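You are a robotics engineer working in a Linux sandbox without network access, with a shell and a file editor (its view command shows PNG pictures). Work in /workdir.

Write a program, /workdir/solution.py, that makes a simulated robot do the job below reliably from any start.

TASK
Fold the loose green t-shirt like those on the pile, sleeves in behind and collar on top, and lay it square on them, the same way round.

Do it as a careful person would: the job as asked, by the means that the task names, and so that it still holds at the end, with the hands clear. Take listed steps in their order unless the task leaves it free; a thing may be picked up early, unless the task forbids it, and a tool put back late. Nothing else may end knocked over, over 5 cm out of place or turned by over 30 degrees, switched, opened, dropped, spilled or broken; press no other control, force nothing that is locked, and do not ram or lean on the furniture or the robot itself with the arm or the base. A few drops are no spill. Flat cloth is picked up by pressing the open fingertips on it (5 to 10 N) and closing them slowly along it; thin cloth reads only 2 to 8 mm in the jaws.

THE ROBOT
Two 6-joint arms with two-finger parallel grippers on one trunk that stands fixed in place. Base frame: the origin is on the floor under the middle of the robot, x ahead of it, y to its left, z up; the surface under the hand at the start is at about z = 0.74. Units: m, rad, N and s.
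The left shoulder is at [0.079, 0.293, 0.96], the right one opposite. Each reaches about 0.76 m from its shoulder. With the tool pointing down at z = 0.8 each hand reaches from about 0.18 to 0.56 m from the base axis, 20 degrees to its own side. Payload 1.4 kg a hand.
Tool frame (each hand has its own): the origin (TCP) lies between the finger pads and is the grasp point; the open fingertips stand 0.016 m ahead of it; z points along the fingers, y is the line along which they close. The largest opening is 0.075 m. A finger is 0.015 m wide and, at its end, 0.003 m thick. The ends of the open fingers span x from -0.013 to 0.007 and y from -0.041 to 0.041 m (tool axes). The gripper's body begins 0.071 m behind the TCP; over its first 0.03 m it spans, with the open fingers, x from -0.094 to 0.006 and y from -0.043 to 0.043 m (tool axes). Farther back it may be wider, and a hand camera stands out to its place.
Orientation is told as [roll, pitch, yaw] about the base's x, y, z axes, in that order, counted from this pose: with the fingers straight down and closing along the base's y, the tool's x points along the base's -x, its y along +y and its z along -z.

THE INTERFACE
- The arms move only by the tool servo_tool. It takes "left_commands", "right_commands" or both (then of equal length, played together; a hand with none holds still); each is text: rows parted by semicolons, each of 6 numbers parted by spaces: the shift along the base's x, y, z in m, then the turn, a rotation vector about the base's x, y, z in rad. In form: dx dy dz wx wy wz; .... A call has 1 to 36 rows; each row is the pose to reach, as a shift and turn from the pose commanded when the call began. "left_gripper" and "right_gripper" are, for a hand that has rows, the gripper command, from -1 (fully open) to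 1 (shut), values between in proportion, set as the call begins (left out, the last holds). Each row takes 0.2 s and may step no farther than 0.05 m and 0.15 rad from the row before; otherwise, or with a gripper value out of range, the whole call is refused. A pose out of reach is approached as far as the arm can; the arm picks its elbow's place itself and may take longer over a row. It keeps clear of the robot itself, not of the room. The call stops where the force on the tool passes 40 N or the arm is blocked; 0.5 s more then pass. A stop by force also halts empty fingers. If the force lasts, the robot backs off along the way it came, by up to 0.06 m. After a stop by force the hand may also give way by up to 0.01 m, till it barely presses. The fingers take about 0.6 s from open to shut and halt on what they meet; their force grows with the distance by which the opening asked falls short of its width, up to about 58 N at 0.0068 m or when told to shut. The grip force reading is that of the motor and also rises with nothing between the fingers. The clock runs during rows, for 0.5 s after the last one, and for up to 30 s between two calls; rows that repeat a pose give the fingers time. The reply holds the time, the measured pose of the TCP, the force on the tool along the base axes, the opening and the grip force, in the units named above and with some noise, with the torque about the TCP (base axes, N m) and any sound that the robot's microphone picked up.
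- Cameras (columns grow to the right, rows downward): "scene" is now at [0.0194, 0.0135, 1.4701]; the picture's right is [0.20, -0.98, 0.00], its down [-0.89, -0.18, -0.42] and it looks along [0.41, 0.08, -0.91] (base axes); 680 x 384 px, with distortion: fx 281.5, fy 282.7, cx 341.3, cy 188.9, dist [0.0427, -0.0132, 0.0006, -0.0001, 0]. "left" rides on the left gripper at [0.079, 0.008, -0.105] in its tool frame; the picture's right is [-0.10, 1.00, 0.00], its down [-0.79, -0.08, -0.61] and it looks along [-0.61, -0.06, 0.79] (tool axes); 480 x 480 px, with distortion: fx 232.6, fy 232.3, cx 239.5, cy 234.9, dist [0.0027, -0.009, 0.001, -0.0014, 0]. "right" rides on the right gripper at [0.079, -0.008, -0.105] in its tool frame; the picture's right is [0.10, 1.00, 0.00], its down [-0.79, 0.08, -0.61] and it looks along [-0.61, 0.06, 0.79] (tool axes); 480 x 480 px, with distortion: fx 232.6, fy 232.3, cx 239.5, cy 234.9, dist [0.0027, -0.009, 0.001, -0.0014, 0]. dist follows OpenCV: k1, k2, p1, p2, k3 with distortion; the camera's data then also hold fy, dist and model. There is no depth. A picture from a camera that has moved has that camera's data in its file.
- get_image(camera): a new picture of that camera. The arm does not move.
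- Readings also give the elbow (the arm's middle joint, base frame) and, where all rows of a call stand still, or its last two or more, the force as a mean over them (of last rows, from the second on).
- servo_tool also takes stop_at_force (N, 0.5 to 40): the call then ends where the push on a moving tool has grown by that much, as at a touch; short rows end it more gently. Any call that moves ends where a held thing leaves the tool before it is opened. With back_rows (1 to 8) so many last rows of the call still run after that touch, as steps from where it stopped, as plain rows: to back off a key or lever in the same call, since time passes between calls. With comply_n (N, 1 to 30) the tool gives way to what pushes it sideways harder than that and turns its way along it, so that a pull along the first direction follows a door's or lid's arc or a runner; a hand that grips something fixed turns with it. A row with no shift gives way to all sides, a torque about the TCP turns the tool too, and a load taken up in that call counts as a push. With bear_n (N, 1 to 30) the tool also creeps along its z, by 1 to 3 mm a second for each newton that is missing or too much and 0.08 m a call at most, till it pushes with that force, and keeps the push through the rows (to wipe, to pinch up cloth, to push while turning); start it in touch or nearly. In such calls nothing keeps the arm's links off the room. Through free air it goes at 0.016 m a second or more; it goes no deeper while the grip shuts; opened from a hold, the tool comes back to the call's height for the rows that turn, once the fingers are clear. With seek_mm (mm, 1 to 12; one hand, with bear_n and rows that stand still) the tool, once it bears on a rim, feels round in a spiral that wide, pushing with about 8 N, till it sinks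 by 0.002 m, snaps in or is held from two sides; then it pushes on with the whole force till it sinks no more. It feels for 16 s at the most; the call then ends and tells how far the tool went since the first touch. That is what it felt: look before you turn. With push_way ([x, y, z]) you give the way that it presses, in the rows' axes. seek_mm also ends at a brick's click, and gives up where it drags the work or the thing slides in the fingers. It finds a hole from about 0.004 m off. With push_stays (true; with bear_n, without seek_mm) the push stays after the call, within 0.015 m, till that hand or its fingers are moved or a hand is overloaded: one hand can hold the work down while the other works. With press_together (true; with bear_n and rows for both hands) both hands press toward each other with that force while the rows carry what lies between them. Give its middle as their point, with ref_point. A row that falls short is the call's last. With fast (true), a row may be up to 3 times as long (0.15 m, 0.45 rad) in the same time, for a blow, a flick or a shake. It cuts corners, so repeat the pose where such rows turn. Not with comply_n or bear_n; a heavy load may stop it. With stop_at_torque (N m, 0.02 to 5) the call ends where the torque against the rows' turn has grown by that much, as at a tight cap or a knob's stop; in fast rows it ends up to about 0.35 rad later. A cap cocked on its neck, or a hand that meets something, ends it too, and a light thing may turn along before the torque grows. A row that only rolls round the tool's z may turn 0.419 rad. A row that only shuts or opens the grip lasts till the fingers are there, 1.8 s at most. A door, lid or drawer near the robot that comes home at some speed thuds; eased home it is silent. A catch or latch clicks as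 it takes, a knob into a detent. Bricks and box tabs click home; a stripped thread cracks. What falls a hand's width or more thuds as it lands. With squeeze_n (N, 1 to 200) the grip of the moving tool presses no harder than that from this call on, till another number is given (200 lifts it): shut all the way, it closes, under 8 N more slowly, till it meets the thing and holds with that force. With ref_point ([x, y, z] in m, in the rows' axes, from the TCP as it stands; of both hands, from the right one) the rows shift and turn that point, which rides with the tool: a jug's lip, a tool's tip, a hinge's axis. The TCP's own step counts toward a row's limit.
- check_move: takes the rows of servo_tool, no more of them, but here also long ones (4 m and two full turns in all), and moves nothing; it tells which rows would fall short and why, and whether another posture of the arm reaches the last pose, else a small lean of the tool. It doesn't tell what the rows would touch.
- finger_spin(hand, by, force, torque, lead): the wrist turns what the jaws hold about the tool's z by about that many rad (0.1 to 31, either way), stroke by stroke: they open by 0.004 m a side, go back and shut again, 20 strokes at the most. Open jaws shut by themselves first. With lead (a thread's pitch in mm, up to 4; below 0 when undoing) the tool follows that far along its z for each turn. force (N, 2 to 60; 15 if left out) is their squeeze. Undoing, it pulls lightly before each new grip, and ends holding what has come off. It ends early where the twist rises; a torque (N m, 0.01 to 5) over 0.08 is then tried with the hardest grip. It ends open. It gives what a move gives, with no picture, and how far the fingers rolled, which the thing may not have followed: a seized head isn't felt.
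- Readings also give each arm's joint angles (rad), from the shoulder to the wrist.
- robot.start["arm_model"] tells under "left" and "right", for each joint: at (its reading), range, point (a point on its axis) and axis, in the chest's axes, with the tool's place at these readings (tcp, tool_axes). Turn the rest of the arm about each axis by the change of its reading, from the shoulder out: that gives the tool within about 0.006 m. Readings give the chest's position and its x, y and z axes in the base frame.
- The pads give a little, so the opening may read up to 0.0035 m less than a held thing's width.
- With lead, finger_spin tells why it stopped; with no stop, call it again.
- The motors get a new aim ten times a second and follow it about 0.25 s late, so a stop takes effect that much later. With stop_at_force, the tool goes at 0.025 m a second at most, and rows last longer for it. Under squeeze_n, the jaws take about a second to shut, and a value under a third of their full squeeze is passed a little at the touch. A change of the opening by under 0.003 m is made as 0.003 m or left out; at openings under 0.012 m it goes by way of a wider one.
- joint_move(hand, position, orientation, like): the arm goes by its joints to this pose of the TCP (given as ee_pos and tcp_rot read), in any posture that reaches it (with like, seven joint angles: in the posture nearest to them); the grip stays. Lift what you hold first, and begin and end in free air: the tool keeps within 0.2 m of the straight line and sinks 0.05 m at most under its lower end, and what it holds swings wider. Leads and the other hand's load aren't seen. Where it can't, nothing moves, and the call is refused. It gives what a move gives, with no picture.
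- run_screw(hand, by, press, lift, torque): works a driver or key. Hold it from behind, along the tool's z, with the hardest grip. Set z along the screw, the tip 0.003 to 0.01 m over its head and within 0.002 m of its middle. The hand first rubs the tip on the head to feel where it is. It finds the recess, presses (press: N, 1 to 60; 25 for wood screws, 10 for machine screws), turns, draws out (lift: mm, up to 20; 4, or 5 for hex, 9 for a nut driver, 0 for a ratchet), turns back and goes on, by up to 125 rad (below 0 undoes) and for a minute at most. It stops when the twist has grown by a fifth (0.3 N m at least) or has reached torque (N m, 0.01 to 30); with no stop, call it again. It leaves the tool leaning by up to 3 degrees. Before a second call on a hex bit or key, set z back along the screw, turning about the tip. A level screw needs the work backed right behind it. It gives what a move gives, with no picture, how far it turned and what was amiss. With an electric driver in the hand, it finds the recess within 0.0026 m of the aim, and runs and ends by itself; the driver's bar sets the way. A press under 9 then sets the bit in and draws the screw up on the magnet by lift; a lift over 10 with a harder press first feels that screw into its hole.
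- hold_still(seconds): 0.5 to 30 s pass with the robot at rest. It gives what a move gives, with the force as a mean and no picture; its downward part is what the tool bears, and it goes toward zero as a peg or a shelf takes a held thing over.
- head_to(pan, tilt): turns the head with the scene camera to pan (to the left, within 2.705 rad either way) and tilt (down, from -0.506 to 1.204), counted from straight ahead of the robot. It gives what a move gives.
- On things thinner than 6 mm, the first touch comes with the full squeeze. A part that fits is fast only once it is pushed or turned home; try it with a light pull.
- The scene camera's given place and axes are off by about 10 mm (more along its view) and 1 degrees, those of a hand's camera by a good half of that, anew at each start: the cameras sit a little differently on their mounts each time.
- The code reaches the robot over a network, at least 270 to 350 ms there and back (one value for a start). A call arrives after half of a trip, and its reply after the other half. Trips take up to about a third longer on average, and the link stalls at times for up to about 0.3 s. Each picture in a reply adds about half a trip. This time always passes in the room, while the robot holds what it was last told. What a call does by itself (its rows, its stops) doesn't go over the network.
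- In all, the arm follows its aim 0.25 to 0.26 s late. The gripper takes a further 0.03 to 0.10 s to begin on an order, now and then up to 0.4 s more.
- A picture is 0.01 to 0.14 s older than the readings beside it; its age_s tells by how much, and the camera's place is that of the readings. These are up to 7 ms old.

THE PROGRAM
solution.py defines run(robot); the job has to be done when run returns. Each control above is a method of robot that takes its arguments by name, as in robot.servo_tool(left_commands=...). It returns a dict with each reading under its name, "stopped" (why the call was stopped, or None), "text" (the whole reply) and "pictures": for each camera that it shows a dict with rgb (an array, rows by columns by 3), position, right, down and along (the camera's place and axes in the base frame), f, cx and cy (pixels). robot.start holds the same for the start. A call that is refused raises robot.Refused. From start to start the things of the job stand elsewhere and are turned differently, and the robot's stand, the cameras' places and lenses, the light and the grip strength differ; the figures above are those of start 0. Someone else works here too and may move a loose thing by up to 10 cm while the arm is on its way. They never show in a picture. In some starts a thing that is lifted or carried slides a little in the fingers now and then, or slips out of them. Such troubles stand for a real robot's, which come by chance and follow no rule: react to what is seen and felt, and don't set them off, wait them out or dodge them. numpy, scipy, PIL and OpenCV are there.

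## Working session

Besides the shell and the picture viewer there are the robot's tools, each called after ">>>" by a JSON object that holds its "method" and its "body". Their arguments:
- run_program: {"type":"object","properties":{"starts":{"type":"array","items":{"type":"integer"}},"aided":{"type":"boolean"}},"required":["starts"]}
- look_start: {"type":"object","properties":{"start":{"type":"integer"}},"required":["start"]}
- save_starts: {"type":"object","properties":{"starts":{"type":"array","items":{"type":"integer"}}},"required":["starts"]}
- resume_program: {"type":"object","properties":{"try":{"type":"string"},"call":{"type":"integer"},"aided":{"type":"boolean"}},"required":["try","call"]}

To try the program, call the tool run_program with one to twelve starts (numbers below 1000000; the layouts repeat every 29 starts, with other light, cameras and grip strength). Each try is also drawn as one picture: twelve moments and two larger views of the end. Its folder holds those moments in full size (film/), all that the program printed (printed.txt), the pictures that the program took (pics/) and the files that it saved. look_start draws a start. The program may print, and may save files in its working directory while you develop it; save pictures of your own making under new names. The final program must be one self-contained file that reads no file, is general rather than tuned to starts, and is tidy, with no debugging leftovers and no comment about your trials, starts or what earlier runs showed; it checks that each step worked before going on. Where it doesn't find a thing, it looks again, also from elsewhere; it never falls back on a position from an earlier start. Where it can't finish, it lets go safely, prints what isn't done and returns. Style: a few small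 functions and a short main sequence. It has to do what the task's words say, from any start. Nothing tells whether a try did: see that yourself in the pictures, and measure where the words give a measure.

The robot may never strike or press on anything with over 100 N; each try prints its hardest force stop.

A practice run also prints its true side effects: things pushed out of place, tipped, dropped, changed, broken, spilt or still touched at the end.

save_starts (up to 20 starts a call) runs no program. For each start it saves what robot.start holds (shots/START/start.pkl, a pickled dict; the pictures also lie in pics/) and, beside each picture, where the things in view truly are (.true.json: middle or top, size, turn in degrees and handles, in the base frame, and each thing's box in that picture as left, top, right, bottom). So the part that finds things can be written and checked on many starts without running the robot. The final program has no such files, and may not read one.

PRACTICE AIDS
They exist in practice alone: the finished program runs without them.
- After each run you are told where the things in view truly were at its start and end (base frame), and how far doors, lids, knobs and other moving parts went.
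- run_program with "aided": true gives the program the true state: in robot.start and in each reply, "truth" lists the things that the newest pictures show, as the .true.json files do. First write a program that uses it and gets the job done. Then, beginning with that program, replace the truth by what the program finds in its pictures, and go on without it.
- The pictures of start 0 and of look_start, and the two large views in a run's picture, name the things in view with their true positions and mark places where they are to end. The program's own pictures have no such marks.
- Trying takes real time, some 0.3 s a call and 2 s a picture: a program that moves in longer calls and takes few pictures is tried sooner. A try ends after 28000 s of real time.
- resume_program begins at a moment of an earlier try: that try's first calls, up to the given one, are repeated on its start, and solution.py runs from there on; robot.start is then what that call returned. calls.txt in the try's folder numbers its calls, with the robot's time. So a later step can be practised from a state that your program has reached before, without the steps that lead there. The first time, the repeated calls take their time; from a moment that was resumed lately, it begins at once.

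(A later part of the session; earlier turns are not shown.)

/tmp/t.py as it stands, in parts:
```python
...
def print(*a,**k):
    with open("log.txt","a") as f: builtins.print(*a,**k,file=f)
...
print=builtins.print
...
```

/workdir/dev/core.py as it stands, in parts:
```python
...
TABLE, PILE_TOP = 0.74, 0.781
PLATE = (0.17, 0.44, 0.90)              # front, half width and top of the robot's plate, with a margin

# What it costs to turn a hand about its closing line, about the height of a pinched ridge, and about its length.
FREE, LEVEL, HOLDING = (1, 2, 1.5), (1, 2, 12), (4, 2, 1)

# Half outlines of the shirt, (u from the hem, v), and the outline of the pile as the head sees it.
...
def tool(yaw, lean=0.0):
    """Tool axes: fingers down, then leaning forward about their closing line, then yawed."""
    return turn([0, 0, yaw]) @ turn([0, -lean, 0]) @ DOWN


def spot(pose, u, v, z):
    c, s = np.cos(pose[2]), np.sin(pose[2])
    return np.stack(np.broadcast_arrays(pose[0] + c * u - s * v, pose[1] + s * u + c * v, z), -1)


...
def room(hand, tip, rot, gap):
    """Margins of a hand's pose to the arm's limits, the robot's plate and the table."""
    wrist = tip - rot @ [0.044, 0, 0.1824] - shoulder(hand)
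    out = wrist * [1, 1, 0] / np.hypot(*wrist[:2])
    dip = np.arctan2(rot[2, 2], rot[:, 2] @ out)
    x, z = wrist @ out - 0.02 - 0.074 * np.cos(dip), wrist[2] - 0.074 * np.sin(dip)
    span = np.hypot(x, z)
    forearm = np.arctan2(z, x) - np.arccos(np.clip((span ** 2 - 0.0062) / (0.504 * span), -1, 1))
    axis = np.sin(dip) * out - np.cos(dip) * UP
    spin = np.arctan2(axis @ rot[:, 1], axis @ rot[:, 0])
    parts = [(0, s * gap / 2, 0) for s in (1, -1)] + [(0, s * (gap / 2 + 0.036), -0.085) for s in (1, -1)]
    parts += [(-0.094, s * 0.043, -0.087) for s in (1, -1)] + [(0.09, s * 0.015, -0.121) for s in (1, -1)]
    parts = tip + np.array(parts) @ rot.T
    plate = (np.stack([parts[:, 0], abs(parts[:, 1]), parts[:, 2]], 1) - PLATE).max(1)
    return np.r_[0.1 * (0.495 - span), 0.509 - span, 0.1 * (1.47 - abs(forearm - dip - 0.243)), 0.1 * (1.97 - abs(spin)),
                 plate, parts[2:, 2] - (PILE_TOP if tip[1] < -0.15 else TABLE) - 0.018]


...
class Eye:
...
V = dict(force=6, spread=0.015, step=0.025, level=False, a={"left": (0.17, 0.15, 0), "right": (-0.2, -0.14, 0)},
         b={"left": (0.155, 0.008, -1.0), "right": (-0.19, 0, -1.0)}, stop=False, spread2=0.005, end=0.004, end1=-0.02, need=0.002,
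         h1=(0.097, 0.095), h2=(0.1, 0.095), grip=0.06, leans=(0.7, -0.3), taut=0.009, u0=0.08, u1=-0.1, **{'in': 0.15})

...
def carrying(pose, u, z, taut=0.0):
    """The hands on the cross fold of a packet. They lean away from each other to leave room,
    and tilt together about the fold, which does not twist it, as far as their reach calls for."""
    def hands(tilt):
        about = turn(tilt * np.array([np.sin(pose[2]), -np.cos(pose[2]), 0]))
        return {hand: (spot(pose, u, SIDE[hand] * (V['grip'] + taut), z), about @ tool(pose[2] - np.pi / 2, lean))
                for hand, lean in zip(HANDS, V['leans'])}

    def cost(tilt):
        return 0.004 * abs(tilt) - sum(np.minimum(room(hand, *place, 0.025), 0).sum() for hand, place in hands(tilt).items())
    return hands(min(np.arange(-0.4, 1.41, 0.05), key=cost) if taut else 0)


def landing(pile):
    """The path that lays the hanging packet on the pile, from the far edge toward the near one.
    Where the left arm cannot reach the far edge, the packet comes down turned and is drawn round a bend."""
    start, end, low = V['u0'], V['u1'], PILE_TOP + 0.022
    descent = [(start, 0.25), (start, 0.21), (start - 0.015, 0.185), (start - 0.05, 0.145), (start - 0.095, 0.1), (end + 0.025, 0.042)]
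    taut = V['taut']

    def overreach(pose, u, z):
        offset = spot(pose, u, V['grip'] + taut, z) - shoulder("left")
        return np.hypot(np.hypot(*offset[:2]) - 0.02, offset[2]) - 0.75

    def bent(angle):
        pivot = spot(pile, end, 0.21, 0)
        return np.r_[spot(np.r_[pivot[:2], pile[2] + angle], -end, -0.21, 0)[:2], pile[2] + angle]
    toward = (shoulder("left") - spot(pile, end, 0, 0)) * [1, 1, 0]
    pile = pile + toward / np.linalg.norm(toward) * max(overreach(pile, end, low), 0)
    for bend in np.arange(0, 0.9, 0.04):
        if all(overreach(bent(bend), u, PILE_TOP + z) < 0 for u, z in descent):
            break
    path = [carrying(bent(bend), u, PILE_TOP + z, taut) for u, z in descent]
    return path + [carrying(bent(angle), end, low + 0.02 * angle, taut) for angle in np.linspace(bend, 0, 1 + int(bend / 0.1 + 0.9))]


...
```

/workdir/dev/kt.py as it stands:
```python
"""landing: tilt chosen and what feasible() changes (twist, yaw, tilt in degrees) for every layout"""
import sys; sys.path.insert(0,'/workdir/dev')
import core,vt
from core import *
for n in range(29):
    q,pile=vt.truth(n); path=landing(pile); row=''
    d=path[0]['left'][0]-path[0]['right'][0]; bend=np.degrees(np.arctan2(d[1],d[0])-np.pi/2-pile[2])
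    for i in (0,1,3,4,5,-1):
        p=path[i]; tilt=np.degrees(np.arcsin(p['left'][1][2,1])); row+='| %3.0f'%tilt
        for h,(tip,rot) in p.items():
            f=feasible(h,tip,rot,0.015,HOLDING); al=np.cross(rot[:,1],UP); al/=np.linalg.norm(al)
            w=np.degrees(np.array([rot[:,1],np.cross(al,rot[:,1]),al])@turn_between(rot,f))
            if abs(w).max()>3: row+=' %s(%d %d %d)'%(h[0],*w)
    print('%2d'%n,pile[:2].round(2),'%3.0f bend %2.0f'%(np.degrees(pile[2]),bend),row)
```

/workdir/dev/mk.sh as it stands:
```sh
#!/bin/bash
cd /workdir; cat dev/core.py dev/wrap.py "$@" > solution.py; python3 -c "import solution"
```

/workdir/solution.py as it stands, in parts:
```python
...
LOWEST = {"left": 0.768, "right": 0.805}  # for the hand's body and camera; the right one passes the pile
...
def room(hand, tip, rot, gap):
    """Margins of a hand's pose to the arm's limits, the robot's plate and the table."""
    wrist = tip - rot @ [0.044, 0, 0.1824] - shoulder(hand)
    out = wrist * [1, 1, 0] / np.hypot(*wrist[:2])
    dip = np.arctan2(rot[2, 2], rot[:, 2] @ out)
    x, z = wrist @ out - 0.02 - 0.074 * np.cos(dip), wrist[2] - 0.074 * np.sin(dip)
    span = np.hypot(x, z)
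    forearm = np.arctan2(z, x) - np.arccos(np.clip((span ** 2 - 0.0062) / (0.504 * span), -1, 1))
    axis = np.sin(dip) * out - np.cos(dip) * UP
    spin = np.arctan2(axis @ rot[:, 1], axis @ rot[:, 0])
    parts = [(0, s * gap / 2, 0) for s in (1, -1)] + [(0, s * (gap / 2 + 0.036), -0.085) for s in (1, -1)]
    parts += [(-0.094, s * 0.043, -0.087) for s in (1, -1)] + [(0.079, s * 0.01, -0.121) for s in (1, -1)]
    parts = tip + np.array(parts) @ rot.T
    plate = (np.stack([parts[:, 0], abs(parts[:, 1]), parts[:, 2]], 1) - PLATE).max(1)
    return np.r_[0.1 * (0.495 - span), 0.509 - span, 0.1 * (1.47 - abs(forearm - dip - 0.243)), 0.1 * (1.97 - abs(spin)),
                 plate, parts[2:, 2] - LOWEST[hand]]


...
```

```bash
cd /workdir/dev; sed -i 's/return 0.004 \* abs(tilt)/return 0.02 * abs(tilt)/; s/leans=(0.7, -0.3)/leans=(0.8, -0.25)/; s/np.arange(-0.4, 1.41, 0.05)/np.arange(-0.3, 1.21, 0.05)/' core.py; python3 kt.py; python3 ks.py | grep -v '\[\]'; python3 -c "
from core import *
print(room('left',np.array([0.42,0.12,0.745]),tool(0.5-np.pi/2,0.8),0.064).round(3))"
```

```text
 0 [ 0.27 -0.41]   4 bend -0 |  60 l(0 0 4)|  54 l(0 0 3)|  32 l(0 0 4)|  11 l(-1 0 4)| -17 l(-1 0 -3)| -17 l(0 -2 -32)
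 1 [ 0.44 -0.32]  -4 bend -0 |  57 l(0 0 3)|  52 l(0 0 3)|  32|  14 l(0 0 3)|   0|   0
 2 [ 0.43 -0.3 ]  13 bend  0 |  43 l(0 0 3)|  34 l(0 0 3)|   9 l(0 0 4)|   0|   0|   0
 3 [ 0.42 -0.34]   1 bend -0 |  60 l(0 0 3)|  52 l(0 0 4)|  32 l(0 0 3)|  14 l(0 0 3)|   0|   0
 4 [ 0.43 -0.47]  21 bend  2 |  69 l(-18 -11 38)|  69 l(-18 -7 27)|  69 l(-20 -2 9)|  14 l(-22 -4 19)|   0 l(-18 17 -38)|   0 l(-16 28 -54)
 5 [ 0.42 -0.34]  13 bend  0 |  54 l(0 0 3)|  46 l(0 0 3)|  23 l(0 0 4)|   3 l(0 0 3)|   0|   0
 6 [ 0.36 -0.4 ]  30 bend -0 |  69 l(-4 1 15)|  69 l(-3 1 10)|  14 l(-8 0 -8)|   0 l(-5 0 -12)| -17 l(-2 0 -8)| -17 l(-2 -3 -11)
 7 [ 0.42 -0.34]  13 bend  0 |  54 l(0 0 4)|  46 l(0 0 4)|  23 l(0 0 4)|   3 l(0 0 4)|   0|   0
 8 [ 0.4  -0.41]  30 bend -0 |  69 l(-10 -3 25)|  69 l(-10 -2 19)|  69 l(-13 0 5)|   9 l(-12 3 -24)| -11 l(-9 2 -22)| -17 l(-8 8 -30)
 9 [ 0.32 -0.3 ]  -5 bend  0 |  29|  20 l(0 0 3)|   0|   0|   0|  -9
10 [ 0.4 -0.3]   6 bend  0 |  40|  32 l(0 0 3)|   9 l(0 0 3)|   0|   0|   0
11 [ 0.33 -0.37]  34 bend -0 |  69 l(-1 1 9)|  69 l(-1 1 6)|   6 l(-2 0 -5)|  -3 l(-1 0 -4)| -17 l(1 -14 -7)| -17 l(2 -22 -8)
12 [ 0.46 -0.29] -17 bend  0 |  63 l(0 0 3)|  57 l(0 0 4)|  37|  20 l(0 0 3)|   3|   0
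13 [ 0.29 -0.45]   0 bend  0 |  69 l(-2 1 13)|  69 l(-1 1 8)|  60 l(0 0 4)|  46 l(-1 0 4)|   0 l(-5 -1 2)|   0 l(-7 3 -25)
14 [ 0.36 -0.55] -11 bend 50 |  69 l(-19 -12 40) r(0 -1 10)|  69 l(-19 -11 33) r(0 0 8)|  69 l(-23 11 -25) r(-1 0 4)|  69 l(-18 21 -65)|  40 l(-12 23 -82)|  29 l(-18 -19 19)
15 [ 0.4  -0.31] -17 bend  0 |  54|  49|  29|  11|   0|   0
16 [ 0.42 -0.39]  -9 bend 16 |  69 l(-2 1 16)|  69 l(-1 1 11)|  57 l(0 0 5)|  40 l(0 0 5)|  20 l(0 0 4)|   9
17 [ 0.4  -0.31]  -7 bend  0 |  46 l(0 0 3)|  40 l(0 0 3)|  20|   3|   0|   0
18 [ 0.3  -0.43]  22 bend -0 |  69 l(-4 1 16)|  69 l(-3 1 11)|   6 l(-9 0 -5)| -14 l(-5 0 -9)| -17 l(-4 -15 -7)| -17 l(-2 -22 -10)
19 [ 0.38 -0.41] -21 bend 37 |  69 l(-6 0 23)|  69 l(-5 0 17)|  69 l(-1 0 5)|  60 l(-1 0 3)|  43 l(-1 0 3)|  11
20 [ 0.47 -0.34]  -4 bend -0 |  69 l(0 1 9)|  69 l(0 1 6)|  46 l(0 0 4)|  29 l(0 0 4)|   9 l(0 0 3)|   0 l(0 0 3)
21 [ 0.31 -0.29]   9 bend  0 |  14|   6|   0|   0|  -3| -17
22 [ 0.36 -0.37]  10 bend -0 |  54 l(0 0 4)|  46 l(0 0 4)|  23 l(0 0 4)|   3 l(-1 0 3)|   0|   0
23 [ 0.46 -0.43]  10 bend 18 |  69 l(-16 -9 34)|  69 l(-16 -6 25)|  69 l(-17 -1 9)|  69 l(-18 3 -6)|  14 l(-17 3 -15)|  52 l(-11 -7 4)
24 [ 0.41 -0.36]  -1 bend  0 |  63 l(0 0 4)|  57 l(0 0 3)|  34 l(0 0 4)|  17 l(0 0 4)|   0|   0
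25 [ 0.32 -0.4 ]  -5 bend  0 |  63 l(0 0 3)|  57 l(0 0 3)|  34 l(0 0 4)|  17 l(0 0 4)|   0|   0
26 [ 0.31 -0.36]  19 bend -0 |  49 l(0 0 4)|  34 l(-1 0 3)|   0|   0| -17 l(0 -3 -2)| -17 l(1 -12 -6)
27 [ 0.36 -0.35] -12 bend  0 |  54|  49|  26 l(0 0 3)|   9 l(0 0 3)|   0|   0
28 [ 0.4  -0.43]  21 bend -0 |  69 l(-12 -5 30)|  69 l(-12 -3 22)|  69 l(-13 -1 9)|  69 l(-15 2 -4)|   0 l(-16 0 -2)|   0 l(-11 20 -44)
0 t 107 calls 35 cpu 0.8 ['33:fold_onto_pile:l c5 -8', '34:withdraw:l c5 -7']
4 t 108 calls 35 cpu 0.9 ['33:fold_onto_pile:l c12 -4']
13 t 106 calls 35 cpu 0.9 ['33:fold_onto_pile:l c7 -5']
14 t 120 calls 37 cpu 1.8 ['33:fold_onto_pile:l c16 -49']
18 t 107 calls 35 cpu 1.4 ['32:fold_onto_pile:l c16 -13', '33:fold_onto_pile:l c7 -14', '34:withdraw:l c16 -10']
21 t 104 calls 35 cpu 0.9 ['33:fold_onto_pile:l c7 -5']
23 t 115 calls 36 cpu 1.4 ['32:fold_onto_pile:l c16 -5', '33:fold_onto_pile:l c17 -19', '34:fold_onto_pile:l c13 -4']
26 t 104 calls 35 cpu 0.9 ['33:fold_onto_pile:l c7 -4']
[0.023 0.247 0.11  0.136 0.278 0.222 0.28  0.161 0.289 0.214 0.191 0.165
 0.046 0.046 0.115 0.115 0.007 0.007]
```

```bash
cd /workdir/dev; python3 - <<'EOF'
s=open('core.py').read()
def rep(a,b):
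    global s
    assert s.count(a)>=1,a
    s=s.replace(a,b)
rep("(PILE_TOP if tip[1] < -0.15 else TABLE) - 0.018]","LOWEST[hand]]")
rep("\n\n# What it costs",'\nLOWEST = {"left": 0.758, "right": 0.8}  # for the hand\'s body and camera; the right one passes over the pile\n\n# What it costs')
rep("""    return path + [carrying(bent(angle), end, low + 0.02 * angle, taut) for angle in np.linspace(bend, 0, 1 + int(bend / 0.1 + 0.9))]""",
"""    path += [carrying(bent(angle), end, low + 0.015, taut) for angle in np.linspace(bend, 0, 1 + int(bend / 0.1 + 0.9))]
    return path + [carrying(pile, end, low, taut)]""")
rep("(end + 0.025, 0.042)]","(end + 0.025, 0.05)]")
open('core.py','w').write(s)
EOF
python3 kt.py | grep -E '^( 0| 4| 8|13|14|16|18|19|23|28)'; python3 ks.py | grep -v '\[\]'
```

```text
 0 [ 0.27 -0.41]   4 bend -0 |  60 l(0 0 4)|  54 l(0 0 3)|  32 l(0 0 4)|  11 l(-1 0 4)| -14| -17 l(-1 -1 -44)
 4 [ 0.43 -0.47]  21 bend  2 |  69 l(-18 -11 38)|  69 l(-18 -7 27)|  69 l(-20 -2 9)|  14 l(-22 -4 19)|   0 l(-21 6 -19)|   0 l(-22 5 -15)
 8 [ 0.4  -0.41]  30 bend -0 |  69 l(-10 -3 25)|  69 l(-10 -2 19)|  69 l(-13 0 5)|   9 l(-12 3 -24)| -11 l(-9 1 -24)| -17 l(-9 1 -22)
13 [ 0.29 -0.45]   0 bend  0 |  69 l(-2 1 13)|  69 l(-1 1 8)|  60 l(0 0 4)|  46 l(-1 0 4)|   0 l(-6 -2 2)|   0 l(-8 0 -23)
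14 [ 0.36 -0.55] -11 bend 50 |  69 l(-19 -12 40) r(0 -1 10)|  69 l(-19 -11 33) r(0 0 8)|  69 l(-23 11 -25) r(-1 0 4)|  69 l(-18 21 -65)|  43 l(-16 19 -75)|  29 l(-13 10 2)
16 [ 0.42 -0.39]  -9 bend 16 |  69 l(-2 1 16)|  69 l(-1 1 11)|  57 l(0 0 5)|  40 l(0 0 5)|  20 l(0 0 5)|   9
18 [ 0.3  -0.43]  22 bend -0 |  69 l(-4 1 16)|  69 l(-3 1 11)|   6 l(-9 0 -5)| -14 l(-5 0 -9)| -17 l(-4 -15 -8)| -17 l(-7 -25 -18)
19 [ 0.38 -0.41] -21 bend 37 |  69 l(-6 0 23)|  69 l(-5 0 17)|  69 l(-1 0 5)|  60 l(-1 0 3)|  46 l(-1 0 3)|  11
23 [ 0.46 -0.43]  10 bend 18 |  69 l(-16 -9 34)|  69 l(-16 -6 25)|  69 l(-17 -1 9)|  69 l(-18 3 -6)|  14 l(-20 2 -5) r(0 0 3)|  52 l(-11 0 2)
28 [ 0.4  -0.43]  21 bend -0 |  69 l(-12 -5 30)|  69 l(-12 -3 22)|  69 l(-13 -1 9)|  69 l(-15 2 -4)|   0 l(-16 1 -5)|   0 l(-16 2 -12)
13 t 107 calls 35 cpu 1.3 ['33:fold_onto_pile:l c7 -5']
14 t 115 calls 36 cpu 1.8 ['32:fold_onto_pile:l c16 -4', '33:fold_onto_pile:l c1 -5']
18 t 108 calls 35 cpu 1.3 ['33:fold_onto_pile:l c7 -4']
21 t 104 calls 35 cpu 0.6 ['33:fold_onto_pile:l c7 -5']
26 t 104 calls 35 cpu 0.7 ['33:fold_onto_pile:l c7 -4']
```

```bash
cd /workdir/dev; python3 - <<'EOF'
s=open('core.py').read()
def rep(a,b):
    global s
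    assert s.count(a)>=1,a
    s=s.replace(a,b)
rep("parts = [(0, s * gap / 2, 0) for s in (1, -1)] + [(0, s * (gap / 2 + 0.036), -0.085) for s in (1, -1)]","parts = [(0, s * (gap / 2 + 0.033), -0.085) for s in (1, -1)]")
rep("parts[2:, 2] - LOWEST","parts[:, 2] - LOWEST")
rep("""    for bend in np.arange(0, 0.9, 0.04):""","""    pile[0] += max(PLATE[0] + 0.008 - spot(pile, end, V['grip'] + taut, 0)[0], 0)
    for bend in np.arange(0, 0.9, 0.04):""")
open('core.py','w').write(s)
EOF
python3 kt.py | grep -E '^( 0| 4| 8|11|13|14|16|18|19|21|23|26|28)'; python3 ks.py | grep -v '\[\]'; cat > var.py <<'EOF'
EOF
./mk.sh
```

```text
 0 [ 0.27 -0.41]   4 bend -0 |  63 l(0 0 4)|  54 l(0 0 4)|  34 l(0 0 4)|  14 l(-1 0 4)| -14| -17 l(-1 -2 -12)
 4 [ 0.43 -0.47]  21 bend  2 |  69 l(-18 -11 38)|  69 l(-18 -7 27)|  69 l(-20 -2 9)|  14 l(-22 -4 19)|   0 l(-21 6 -19)|   0 l(-22 5 -15)
 8 [ 0.4  -0.41]  30 bend -0 |  69 l(-10 -3 25)|  69 l(-10 -2 19)|  69 l(-13 0 5)|   9 l(-12 3 -24)| -11 l(-9 1 -24)| -17 l(-9 1 -22)
11 [ 0.33 -0.37]  34 bend -0 |  69 l(-1 1 9)|  69 l(-1 1 6)|   6 l(-2 0 -5)|  -3 l(-1 0 -4)| -17 l(1 -14 -7)| -17 l(1 -22 -10)
13 [ 0.29 -0.45]   0 bend  0 |  69 l(-2 1 13)|  69 l(-1 1 8)|  60 l(0 0 4)|  46 l(-1 0 4)|   0 l(-5 -1 4)|   0 l(-8 0 -20)
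14 [ 0.36 -0.55] -11 bend 50 |  69 l(-19 -12 40) r(0 -1 10)|  69 l(-19 -11 33) r(0 0 8)|  69 l(-23 11 -25) r(-1 0 4)|  69 l(-18 21 -65)|  43 l(-16 19 -75)|  29 l(-13 10 2)
16 [ 0.42 -0.39]  -9 bend 16 |  69 l(-2 1 16)|  69 l(-1 1 11)|  57 l(0 0 5)|  40 l(0 0 5)|  20 l(0 0 5)|   9
18 [ 0.3  -0.43]  22 bend -0 |  69 l(-4 0 16)|  69 l(-3 1 11)|   6 l(-9 0 -4)| -14 l(-5 0 -9)| -17 l(-4 -14 -8)| -17 l(-7 -24 -15)
19 [ 0.38 -0.41] -21 bend 37 |  69 l(-6 0 23)|  69 l(-5 0 17)|  69 l(-1 0 5)|  60 l(-1 0 3)|  46 l(-1 0 3)|  11
21 [ 0.31 -0.29]   9 bend  0 |  14|   6|   0|   0|   0| -17
23 [ 0.46 -0.43]  10 bend 18 |  69 l(-16 -9 34)|  69 l(-16 -6 25)|  69 l(-17 -1 9)|  69 l(-18 3 -6)|  14 l(-20 2 -5) r(0 0 3)|  52 l(-11 0 2)
26 [ 0.31 -0.36]  19 bend -0 |  49 l(0 0 4)|  34 l(-1 0 3)|   0|   0| -17 l(0 -3 -2)| -17 l(1 -12 -6)
28 [ 0.4  -0.43]  21 bend -0 |  69 l(-12 -5 30)|  69 l(-12 -3 22)|  69 l(-13 -1 9)|  69 l(-15 2 -4)|   0 l(-16 1 -5)|   0 l(-16 2 -12)
0 t 105 calls 35 cpu 0.6 ['33:fold_onto_pile:l c5 -4']
13 t 106 calls 35 cpu 0.7 ['33:fold_onto_pile:l c5 -5']
14 t 115 calls 36 cpu 1.0 ['32:fold_onto_pile:l c14 -4', '33:fold_onto_pile:l c1 -5']
18 t 107 calls 35 cpu 0.7 ['33:fold_onto_pile:l c5 -4']
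21 t 104 calls 35 cpu 0.6 ['33:fold_onto_pile:l c5 -4']
```

>>> {"method": "run_program", "body": {"starts": [2,5,9,12,7,0,18,4,8,19,14,23], "aided": true}}

```text
start 2: the program ran to its end; ended at 143 s after 61 calls; force stops 0; side effects: none; picture: runs/024_start2/film.png
truly, at the start (base frame, m): green t-shirt middle [0.479, 0.176, 0.742], its own corners (two of the hem, then the upper outer ends) [[0.191, 0.311, 0.742], [0.255, -0.049, 0.743], [0.652, -0.072, 0.743], [0.556, 0.469, 0.743]], the middle of its top edge [0.7, 0.216, 0.742], 100% lying open; folded green t-shirt middle [0.428, -0.303, 0.771], turned -77.0 degrees; folded green t-shirt middle [0.421, -0.299, 0.75], turned -79.0 degrees
truly, at the end (base frame, m): green t-shirt middle [0.411, -0.298, 0.796], its own corners (two of the hem, then the upper outer ends) [[0.477, -0.202, 0.788], [0.529, -0.388, 0.793], [0.463, -0.289, 0.795], [0.463, -0.27, 0.793]], the middle of its top edge [0.528, -0.274, 0.783], 29% lying open; folded green t-shirt middle [0.428, -0.303, 0.771], turned -77.0 degrees; folded green t-shirt middle [0.421, -0.299, 0.75], turned -79.0 degrees

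start 5: the program ran to its end; ended at 151 s after 64 calls; force stops 0; side effects: none; picture: runs/024_start5/film.png
truly, at the start (base frame, m): green t-shirt middle [0.555, 0.172, 0.742], its own corners (two of the hem, then the upper outer ends) [[0.329, 0.395, 0.742], [0.269, 0.036, 0.743], [0.634, -0.119, 0.743], [0.726, 0.422, 0.743]], the middle of its top edge [0.776, 0.135, 0.742], 100% lying open; folded green t-shirt middle [0.416, -0.337, 0.771], turned -77.0 degrees; folded green t-shirt middle [0.409, -0.333, 0.75], turned -80.0 degrees
truly, at the end (base frame, m): green t-shirt middle [0.409, -0.331, 0.799], its own corners (two of the hem, then the upper outer ends) [[0.455, -0.219, 0.783], [0.529, -0.391, 0.808], [0.465, -0.336, 0.793], [0.462, -0.326, 0.791]], the middle of its top edge [0.525, -0.303, 0.783], 28% lying open; folded green t-shirt middle [0.416, -0.337, 0.771], turned -77.0 degrees; folded green t-shirt middle [0.409, -0.333, 0.75], turned -80.0 degrees

start 9: the program ran to its end; ended at 164 s after 63 calls; force stops 0; side effects: none; picture: runs/024_start9/film.png
truly, at the start (base frame, m): green t-shirt middle [0.465, 0.067, 0.742], its own corners (two of the hem, then the upper outer ends) [[0.187, 0.22, 0.742], [0.227, -0.143, 0.743], [0.621, -0.192, 0.743], [0.561, 0.354, 0.743]], the middle of its top edge [0.688, 0.092, 0.742], 100% lying open; folded green t-shirt middle [0.316, -0.299, 0.771], turned -95.0 degrees; folded green t-shirt middle [0.311, -0.293, 0.75], turned -97.0 degrees
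truly, at the end (base frame, m): green t-shirt middle [0.297, -0.289, 0.799], its own corners (two of the hem, then the upper outer ends) [[0.385, -0.23, 0.785], [0.362, -0.38, 0.789], [0.363, -0.296, 0.791], [0.374, -0.277, 0.798]], the middle of its top edge [0.408, -0.309, 0.783], 27% lying open; folded green t-shirt middle [0.316, -0.299, 0.771], turned -95.0 degrees; folded green t-shirt middle [0.311, -0.293, 0.75], turned -97.0 degrees

start 12: the program ran to its end; ended at 146 s after 59 calls; force stops 0; side effects: none; picture: runs/024_start12/film.png
truly, at the start (base frame, m): green t-shirt middle [0.519, 0.158, 0.742], its own corners (two of the hem, then the upper outer ends) [[0.236, 0.302, 0.742], [0.288, -0.059, 0.743], [0.684, -0.095, 0.743], [0.605, 0.448, 0.743]], the middle of its top edge [0.741, 0.19, 0.742], 100% lying open; folded green t-shirt middle [0.464, -0.288, 0.771], turned -107.0 degrees; folded green t-shirt middle [0.46, -0.281, 0.75], turned -109.0 degrees
truly, at the end (base frame, m): green t-shirt middle [0.449, -0.287, 0.795], its own corners (two of the hem, then the upper outer ends) [[0.553, -0.232, 0.792], [0.494, -0.412, 0.776], [0.49, -0.312, 0.789], [0.532, -0.269, 0.804]], the middle of its top edge [0.551, -0.327, 0.783], 31% lying open; folded green t-shirt middle [0.464, -0.288, 0.771], turned -107.0 degrees; folded green t-shirt middle [0.46, -0.281, 0.75], turned -109.0 degrees

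start 7: the program ran to its end; ended at 148 s after 59 calls; force stops 0; side effects: none; picture: runs/024_start7/film.png
truly, at the start (base frame, m): green t-shirt middle [0.555, 0.085, 0.742], its own corners (two of the hem, then the upper outer ends) [[0.284, 0.251, 0.742], [0.307, -0.113, 0.743], [0.699, -0.181, 0.743], [0.664, 0.367, 0.743]], the middle of its top edge [0.779, 0.099, 0.742], 100% lying open; folded green t-shirt middle [0.423, -0.335, 0.771], turned -77.0 degrees; folded green t-shirt middle [0.416, -0.331, 0.75], turned -80.0 degrees
truly, at the end (base frame, m): green t-shirt middle [0.412, -0.339, 0.797], its own corners (two of the hem, then the upper outer ends) [[0.487, -0.225, 0.783], [0.517, -0.384, 0.787], [0.475, -0.328, 0.789], [0.476, -0.312, 0.786]], the middle of its top edge [0.524, -0.317, 0.783], 29% lying open; folded green t-shirt middle [0.423, -0.335, 0.771], turned -77.0 degrees; folded green t-shirt middle [0.416, -0.331, 0.75], turned -80.0 degrees

start 0: the program ran to its end; ended at 137 s after 59 calls; force stops 0; side effects: work shirt is still touched; picture: runs/024_start0/film.png
truly, at the start (base frame, m): green t-shirt middle [0.451, 0.04, 0.742], its own corners (two of the hem, then the upper outer ends) [[0.183, 0.209, 0.742], [0.201, -0.155, 0.743], [0.591, -0.227, 0.743], [0.564, 0.321, 0.743]], the middle of its top edge [0.675, 0.052, 0.742], 100% lying open; folded green t-shirt middle [0.274, -0.411, 0.771], turned -86.0 degrees; folded green t-shirt middle [0.268, -0.406, 0.75], turned -88.0 degrees
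truly, at the end (base frame, m): green t-shirt middle [0.264, -0.418, 0.796], its own corners (two of the hem, then the upper outer ends) [[0.343, -0.351, 0.785], [0.346, -0.474, 0.785], [0.323, -0.426, 0.8], [0.338, -0.377, 0.794]], the middle of its top edge [0.364, -0.403, 0.783], 29% lying open; folded green t-shirt middle [0.274, -0.412, 0.771], turned -86.0 degrees; folded green t-shirt middle [0.268, -0.406, 0.75], turned -88.0 degrees

start 18: the program ran to its end; ended at 151 s after 59 calls; force stops 0; side effects: work shirt is still touched; picture: runs/024_start18/film.png
truly, at the start (base frame, m): green t-shirt middle [0.457, 0.045, 0.742], its own corners (two of the hem, then the upper outer ends) [[0.193, 0.221, 0.742], [0.202, -0.144, 0.743], [0.591, -0.226, 0.743], [0.577, 0.323, 0.743]], the middle of its top edge [0.681, 0.051, 0.742], 100% lying open; folded green t-shirt middle [0.295, -0.428, 0.771], turned -68.0 degrees; folded green t-shirt middle [0.287, -0.425, 0.75], turned -71.0 degrees
truly, at the end (base frame, m): green t-shirt middle [0.278, -0.432, 0.796], its own corners (two of the hem, then the upper outer ends) [[0.344, -0.322, 0.786], [0.383, -0.457, 0.795], [0.331, -0.409, 0.806], [0.325, -0.404, 0.802]], the middle of its top edge [0.383, -0.383, 0.783], 29% lying open; folded green t-shirt middle [0.295, -0.428, 0.771], turned -68.0 degrees; folded green t-shirt middle [0.287, -0.425, 0.75], turned -71.0 degrees

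start 4: the program ran to its end; ended at 151 s after 59 calls; force stops 0; side effects: none; picture: runs/024_start4/film.png
truly, at the start (base frame, m): green t-shirt middle [0.513, -0.018, 0.742], its own corners (two of the hem, then the upper outer ends) [[0.248, 0.156, 0.742], [0.259, -0.208, 0.743], [0.648, -0.288, 0.743], [0.631, 0.26, 0.743]], the middle of its top edge [0.737, -0.011, 0.742], 100% lying open; folded green t-shirt middle [0.427, -0.472, 0.771], turned -69.0 degrees; folded green t-shirt middle [0.419, -0.469, 0.75], turned -71.0 degrees
truly, at the end (base frame, m): green t-shirt middle [0.4, -0.444, 0.789], its own corners (two of the hem, then the upper outer ends) [[0.474, -0.351, 0.787], [0.535, -0.49, 0.792], [0.457, -0.427, 0.787], [0.44, -0.402, 0.788]], the middle of its top edge [0.506, -0.403, 0.783], 29% lying open; folded green t-shirt middle [0.427, -0.473, 0.771], turned -69.0 degrees; folded green t-shirt middle [0.419, -0.469, 0.75], turned -71.0 degrees

start 8: the program ran to its end; ended at 151 s after 59 calls; force stops 0; side effects: none; picture: runs/024_start8/film.png
truly, at the start (base frame, m): green t-shirt middle [0.469, 0.054, 0.742], its own corners (two of the hem, then the upper outer ends) [[0.215, 0.243, 0.742], [0.204, -0.121, 0.743], [0.588, -0.224, 0.743], [0.604, 0.324, 0.743]], the middle of its top edge [0.693, 0.047, 0.742], 100% lying open; folded green t-shirt middle [0.398, -0.412, 0.771], turned -60.0 degrees; folded green t-shirt middle [0.39, -0.41, 0.75], turned -63.0 degrees
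truly, at the end (base frame, m): green t-shirt middle [0.389, -0.417, 0.795], its own corners (two of the hem, then the upper outer ends) [[0.452, -0.318, 0.783], [0.5, -0.447, 0.784], [0.435, -0.4, 0.796], [0.44, -0.383, 0.789]], the middle of its top edge [0.49, -0.359, 0.783], 29% lying open; folded green t-shirt middle [0.398, -0.413, 0.771], turned -60.0 degrees; folded green t-shirt middle [0.39, -0.411, 0.75], turned -63.0 degrees

start 19: the program ran to its end; ended at 152 s after 60 calls; force stops 0; side effects: none; picture: runs/024_start19/film.png
truly, at the start (base frame, m): green t-shirt middle [0.456, 0.066, 0.742], its own corners (two of the hem, then the upper outer ends) [[0.189, 0.238, 0.742], [0.204, -0.127, 0.743], [0.594, -0.203, 0.743], [0.571, 0.346, 0.743]], the middle of its top edge [0.68, 0.075, 0.742], 100% lying open; folded green t-shirt middle [0.378, -0.414, 0.771], turned -111.0 degrees; folded green t-shirt middle [0.374, -0.406, 0.75], turned -114.0 degrees
truly, at the end (base frame, m): green t-shirt middle [0.382, -0.378, 0.784], its own corners (two of the hem, then the upper outer ends) [[0.472, -0.312, 0.741], [0.465, -0.451, 0.79], [0.431, -0.393, 0.79], [0.464, -0.359, 0.786]], the middle of its top edge [0.491, -0.39, 0.788], 30% lying open; folded green t-shirt middle [0.349, -0.423, 0.771], turned -112.0 degrees; folded green t-shirt middle [0.374, -0.406, 0.75], turned -114.0 degrees

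start 14: the program ran to its end; ended at 147 s after 55 calls; force stops 0; side effects: work shirt is still touched; picture: runs/024_start14/film.png
truly, at the start (base frame, m): green t-shirt middle [0.47, -0.07, 0.742], its own corners (two of the hem, then the upper outer ends) [[0.201, 0.099, 0.742], [0.22, -0.265, 0.743], [0.61, -0.337, 0.743], [0.583, 0.211, 0.743]], the middle of its top edge [0.694, -0.058, 0.742], 100% lying open; folded green t-shirt middle [0.36, -0.545, 0.771], turned -101.0 degrees; folded green t-shirt middle [0.355, -0.538, 0.75], turned -104.0 degrees
truly, at the end (base frame, m): green t-shirt middle [0.395, -0.469, 0.783], its own corners (two of the hem, then the upper outer ends) [[0.499, -0.378, 0.75], [0.502, -0.508, 0.774], [0.468, -0.478, 0.788], [0.45, -0.44, 0.769]], the middle of its top edge [0.502, -0.446, 0.761], 28% lying open; folded green t-shirt middle [0.359, -0.545, 0.771], turned -101.0 degrees; folded green t-shirt middle [0.355, -0.538, 0.75], turned -104.0 degrees
The shirt is not folded on the pile: a hand could not reach its place.

start 23: the program ran to its end; ended at 166 s after 68 calls; force stops 0; side effects: none; picture: runs/024_start23/film.png
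truly, at the start (base frame, m): green t-shirt middle [0.516, 0.067, 0.742], its own corners (two of the hem, then the upper outer ends) [[0.235, 0.215, 0.742], [0.282, -0.147, 0.743], [0.677, -0.189, 0.743], [0.607, 0.355, 0.743]], the middle of its top edge [0.738, 0.095, 0.742], 100% lying open; folded green t-shirt middle [0.46, -0.434, 0.771], turned -80.0 degrees; folded green t-shirt middle [0.453, -0.43, 0.75], turned -83.0 degrees
truly, at the end (base frame, m): green t-shirt middle [0.436, -0.402, 0.788], its own corners (two of the hem, then the upper outer ends) [[0.488, -0.31, 0.774], [0.601, -0.452, 0.782], [0.484, -0.39, 0.786], [0.493, -0.356, 0.786]], the middle of its top edge [0.554, -0.365, 0.783], 32% lying open; folded green t-shirt middle [0.46, -0.434, 0.771], turned -80.0 degrees; folded green t-shirt middle [0.453, -0.43, 0.75], turned -82.0 degrees
```

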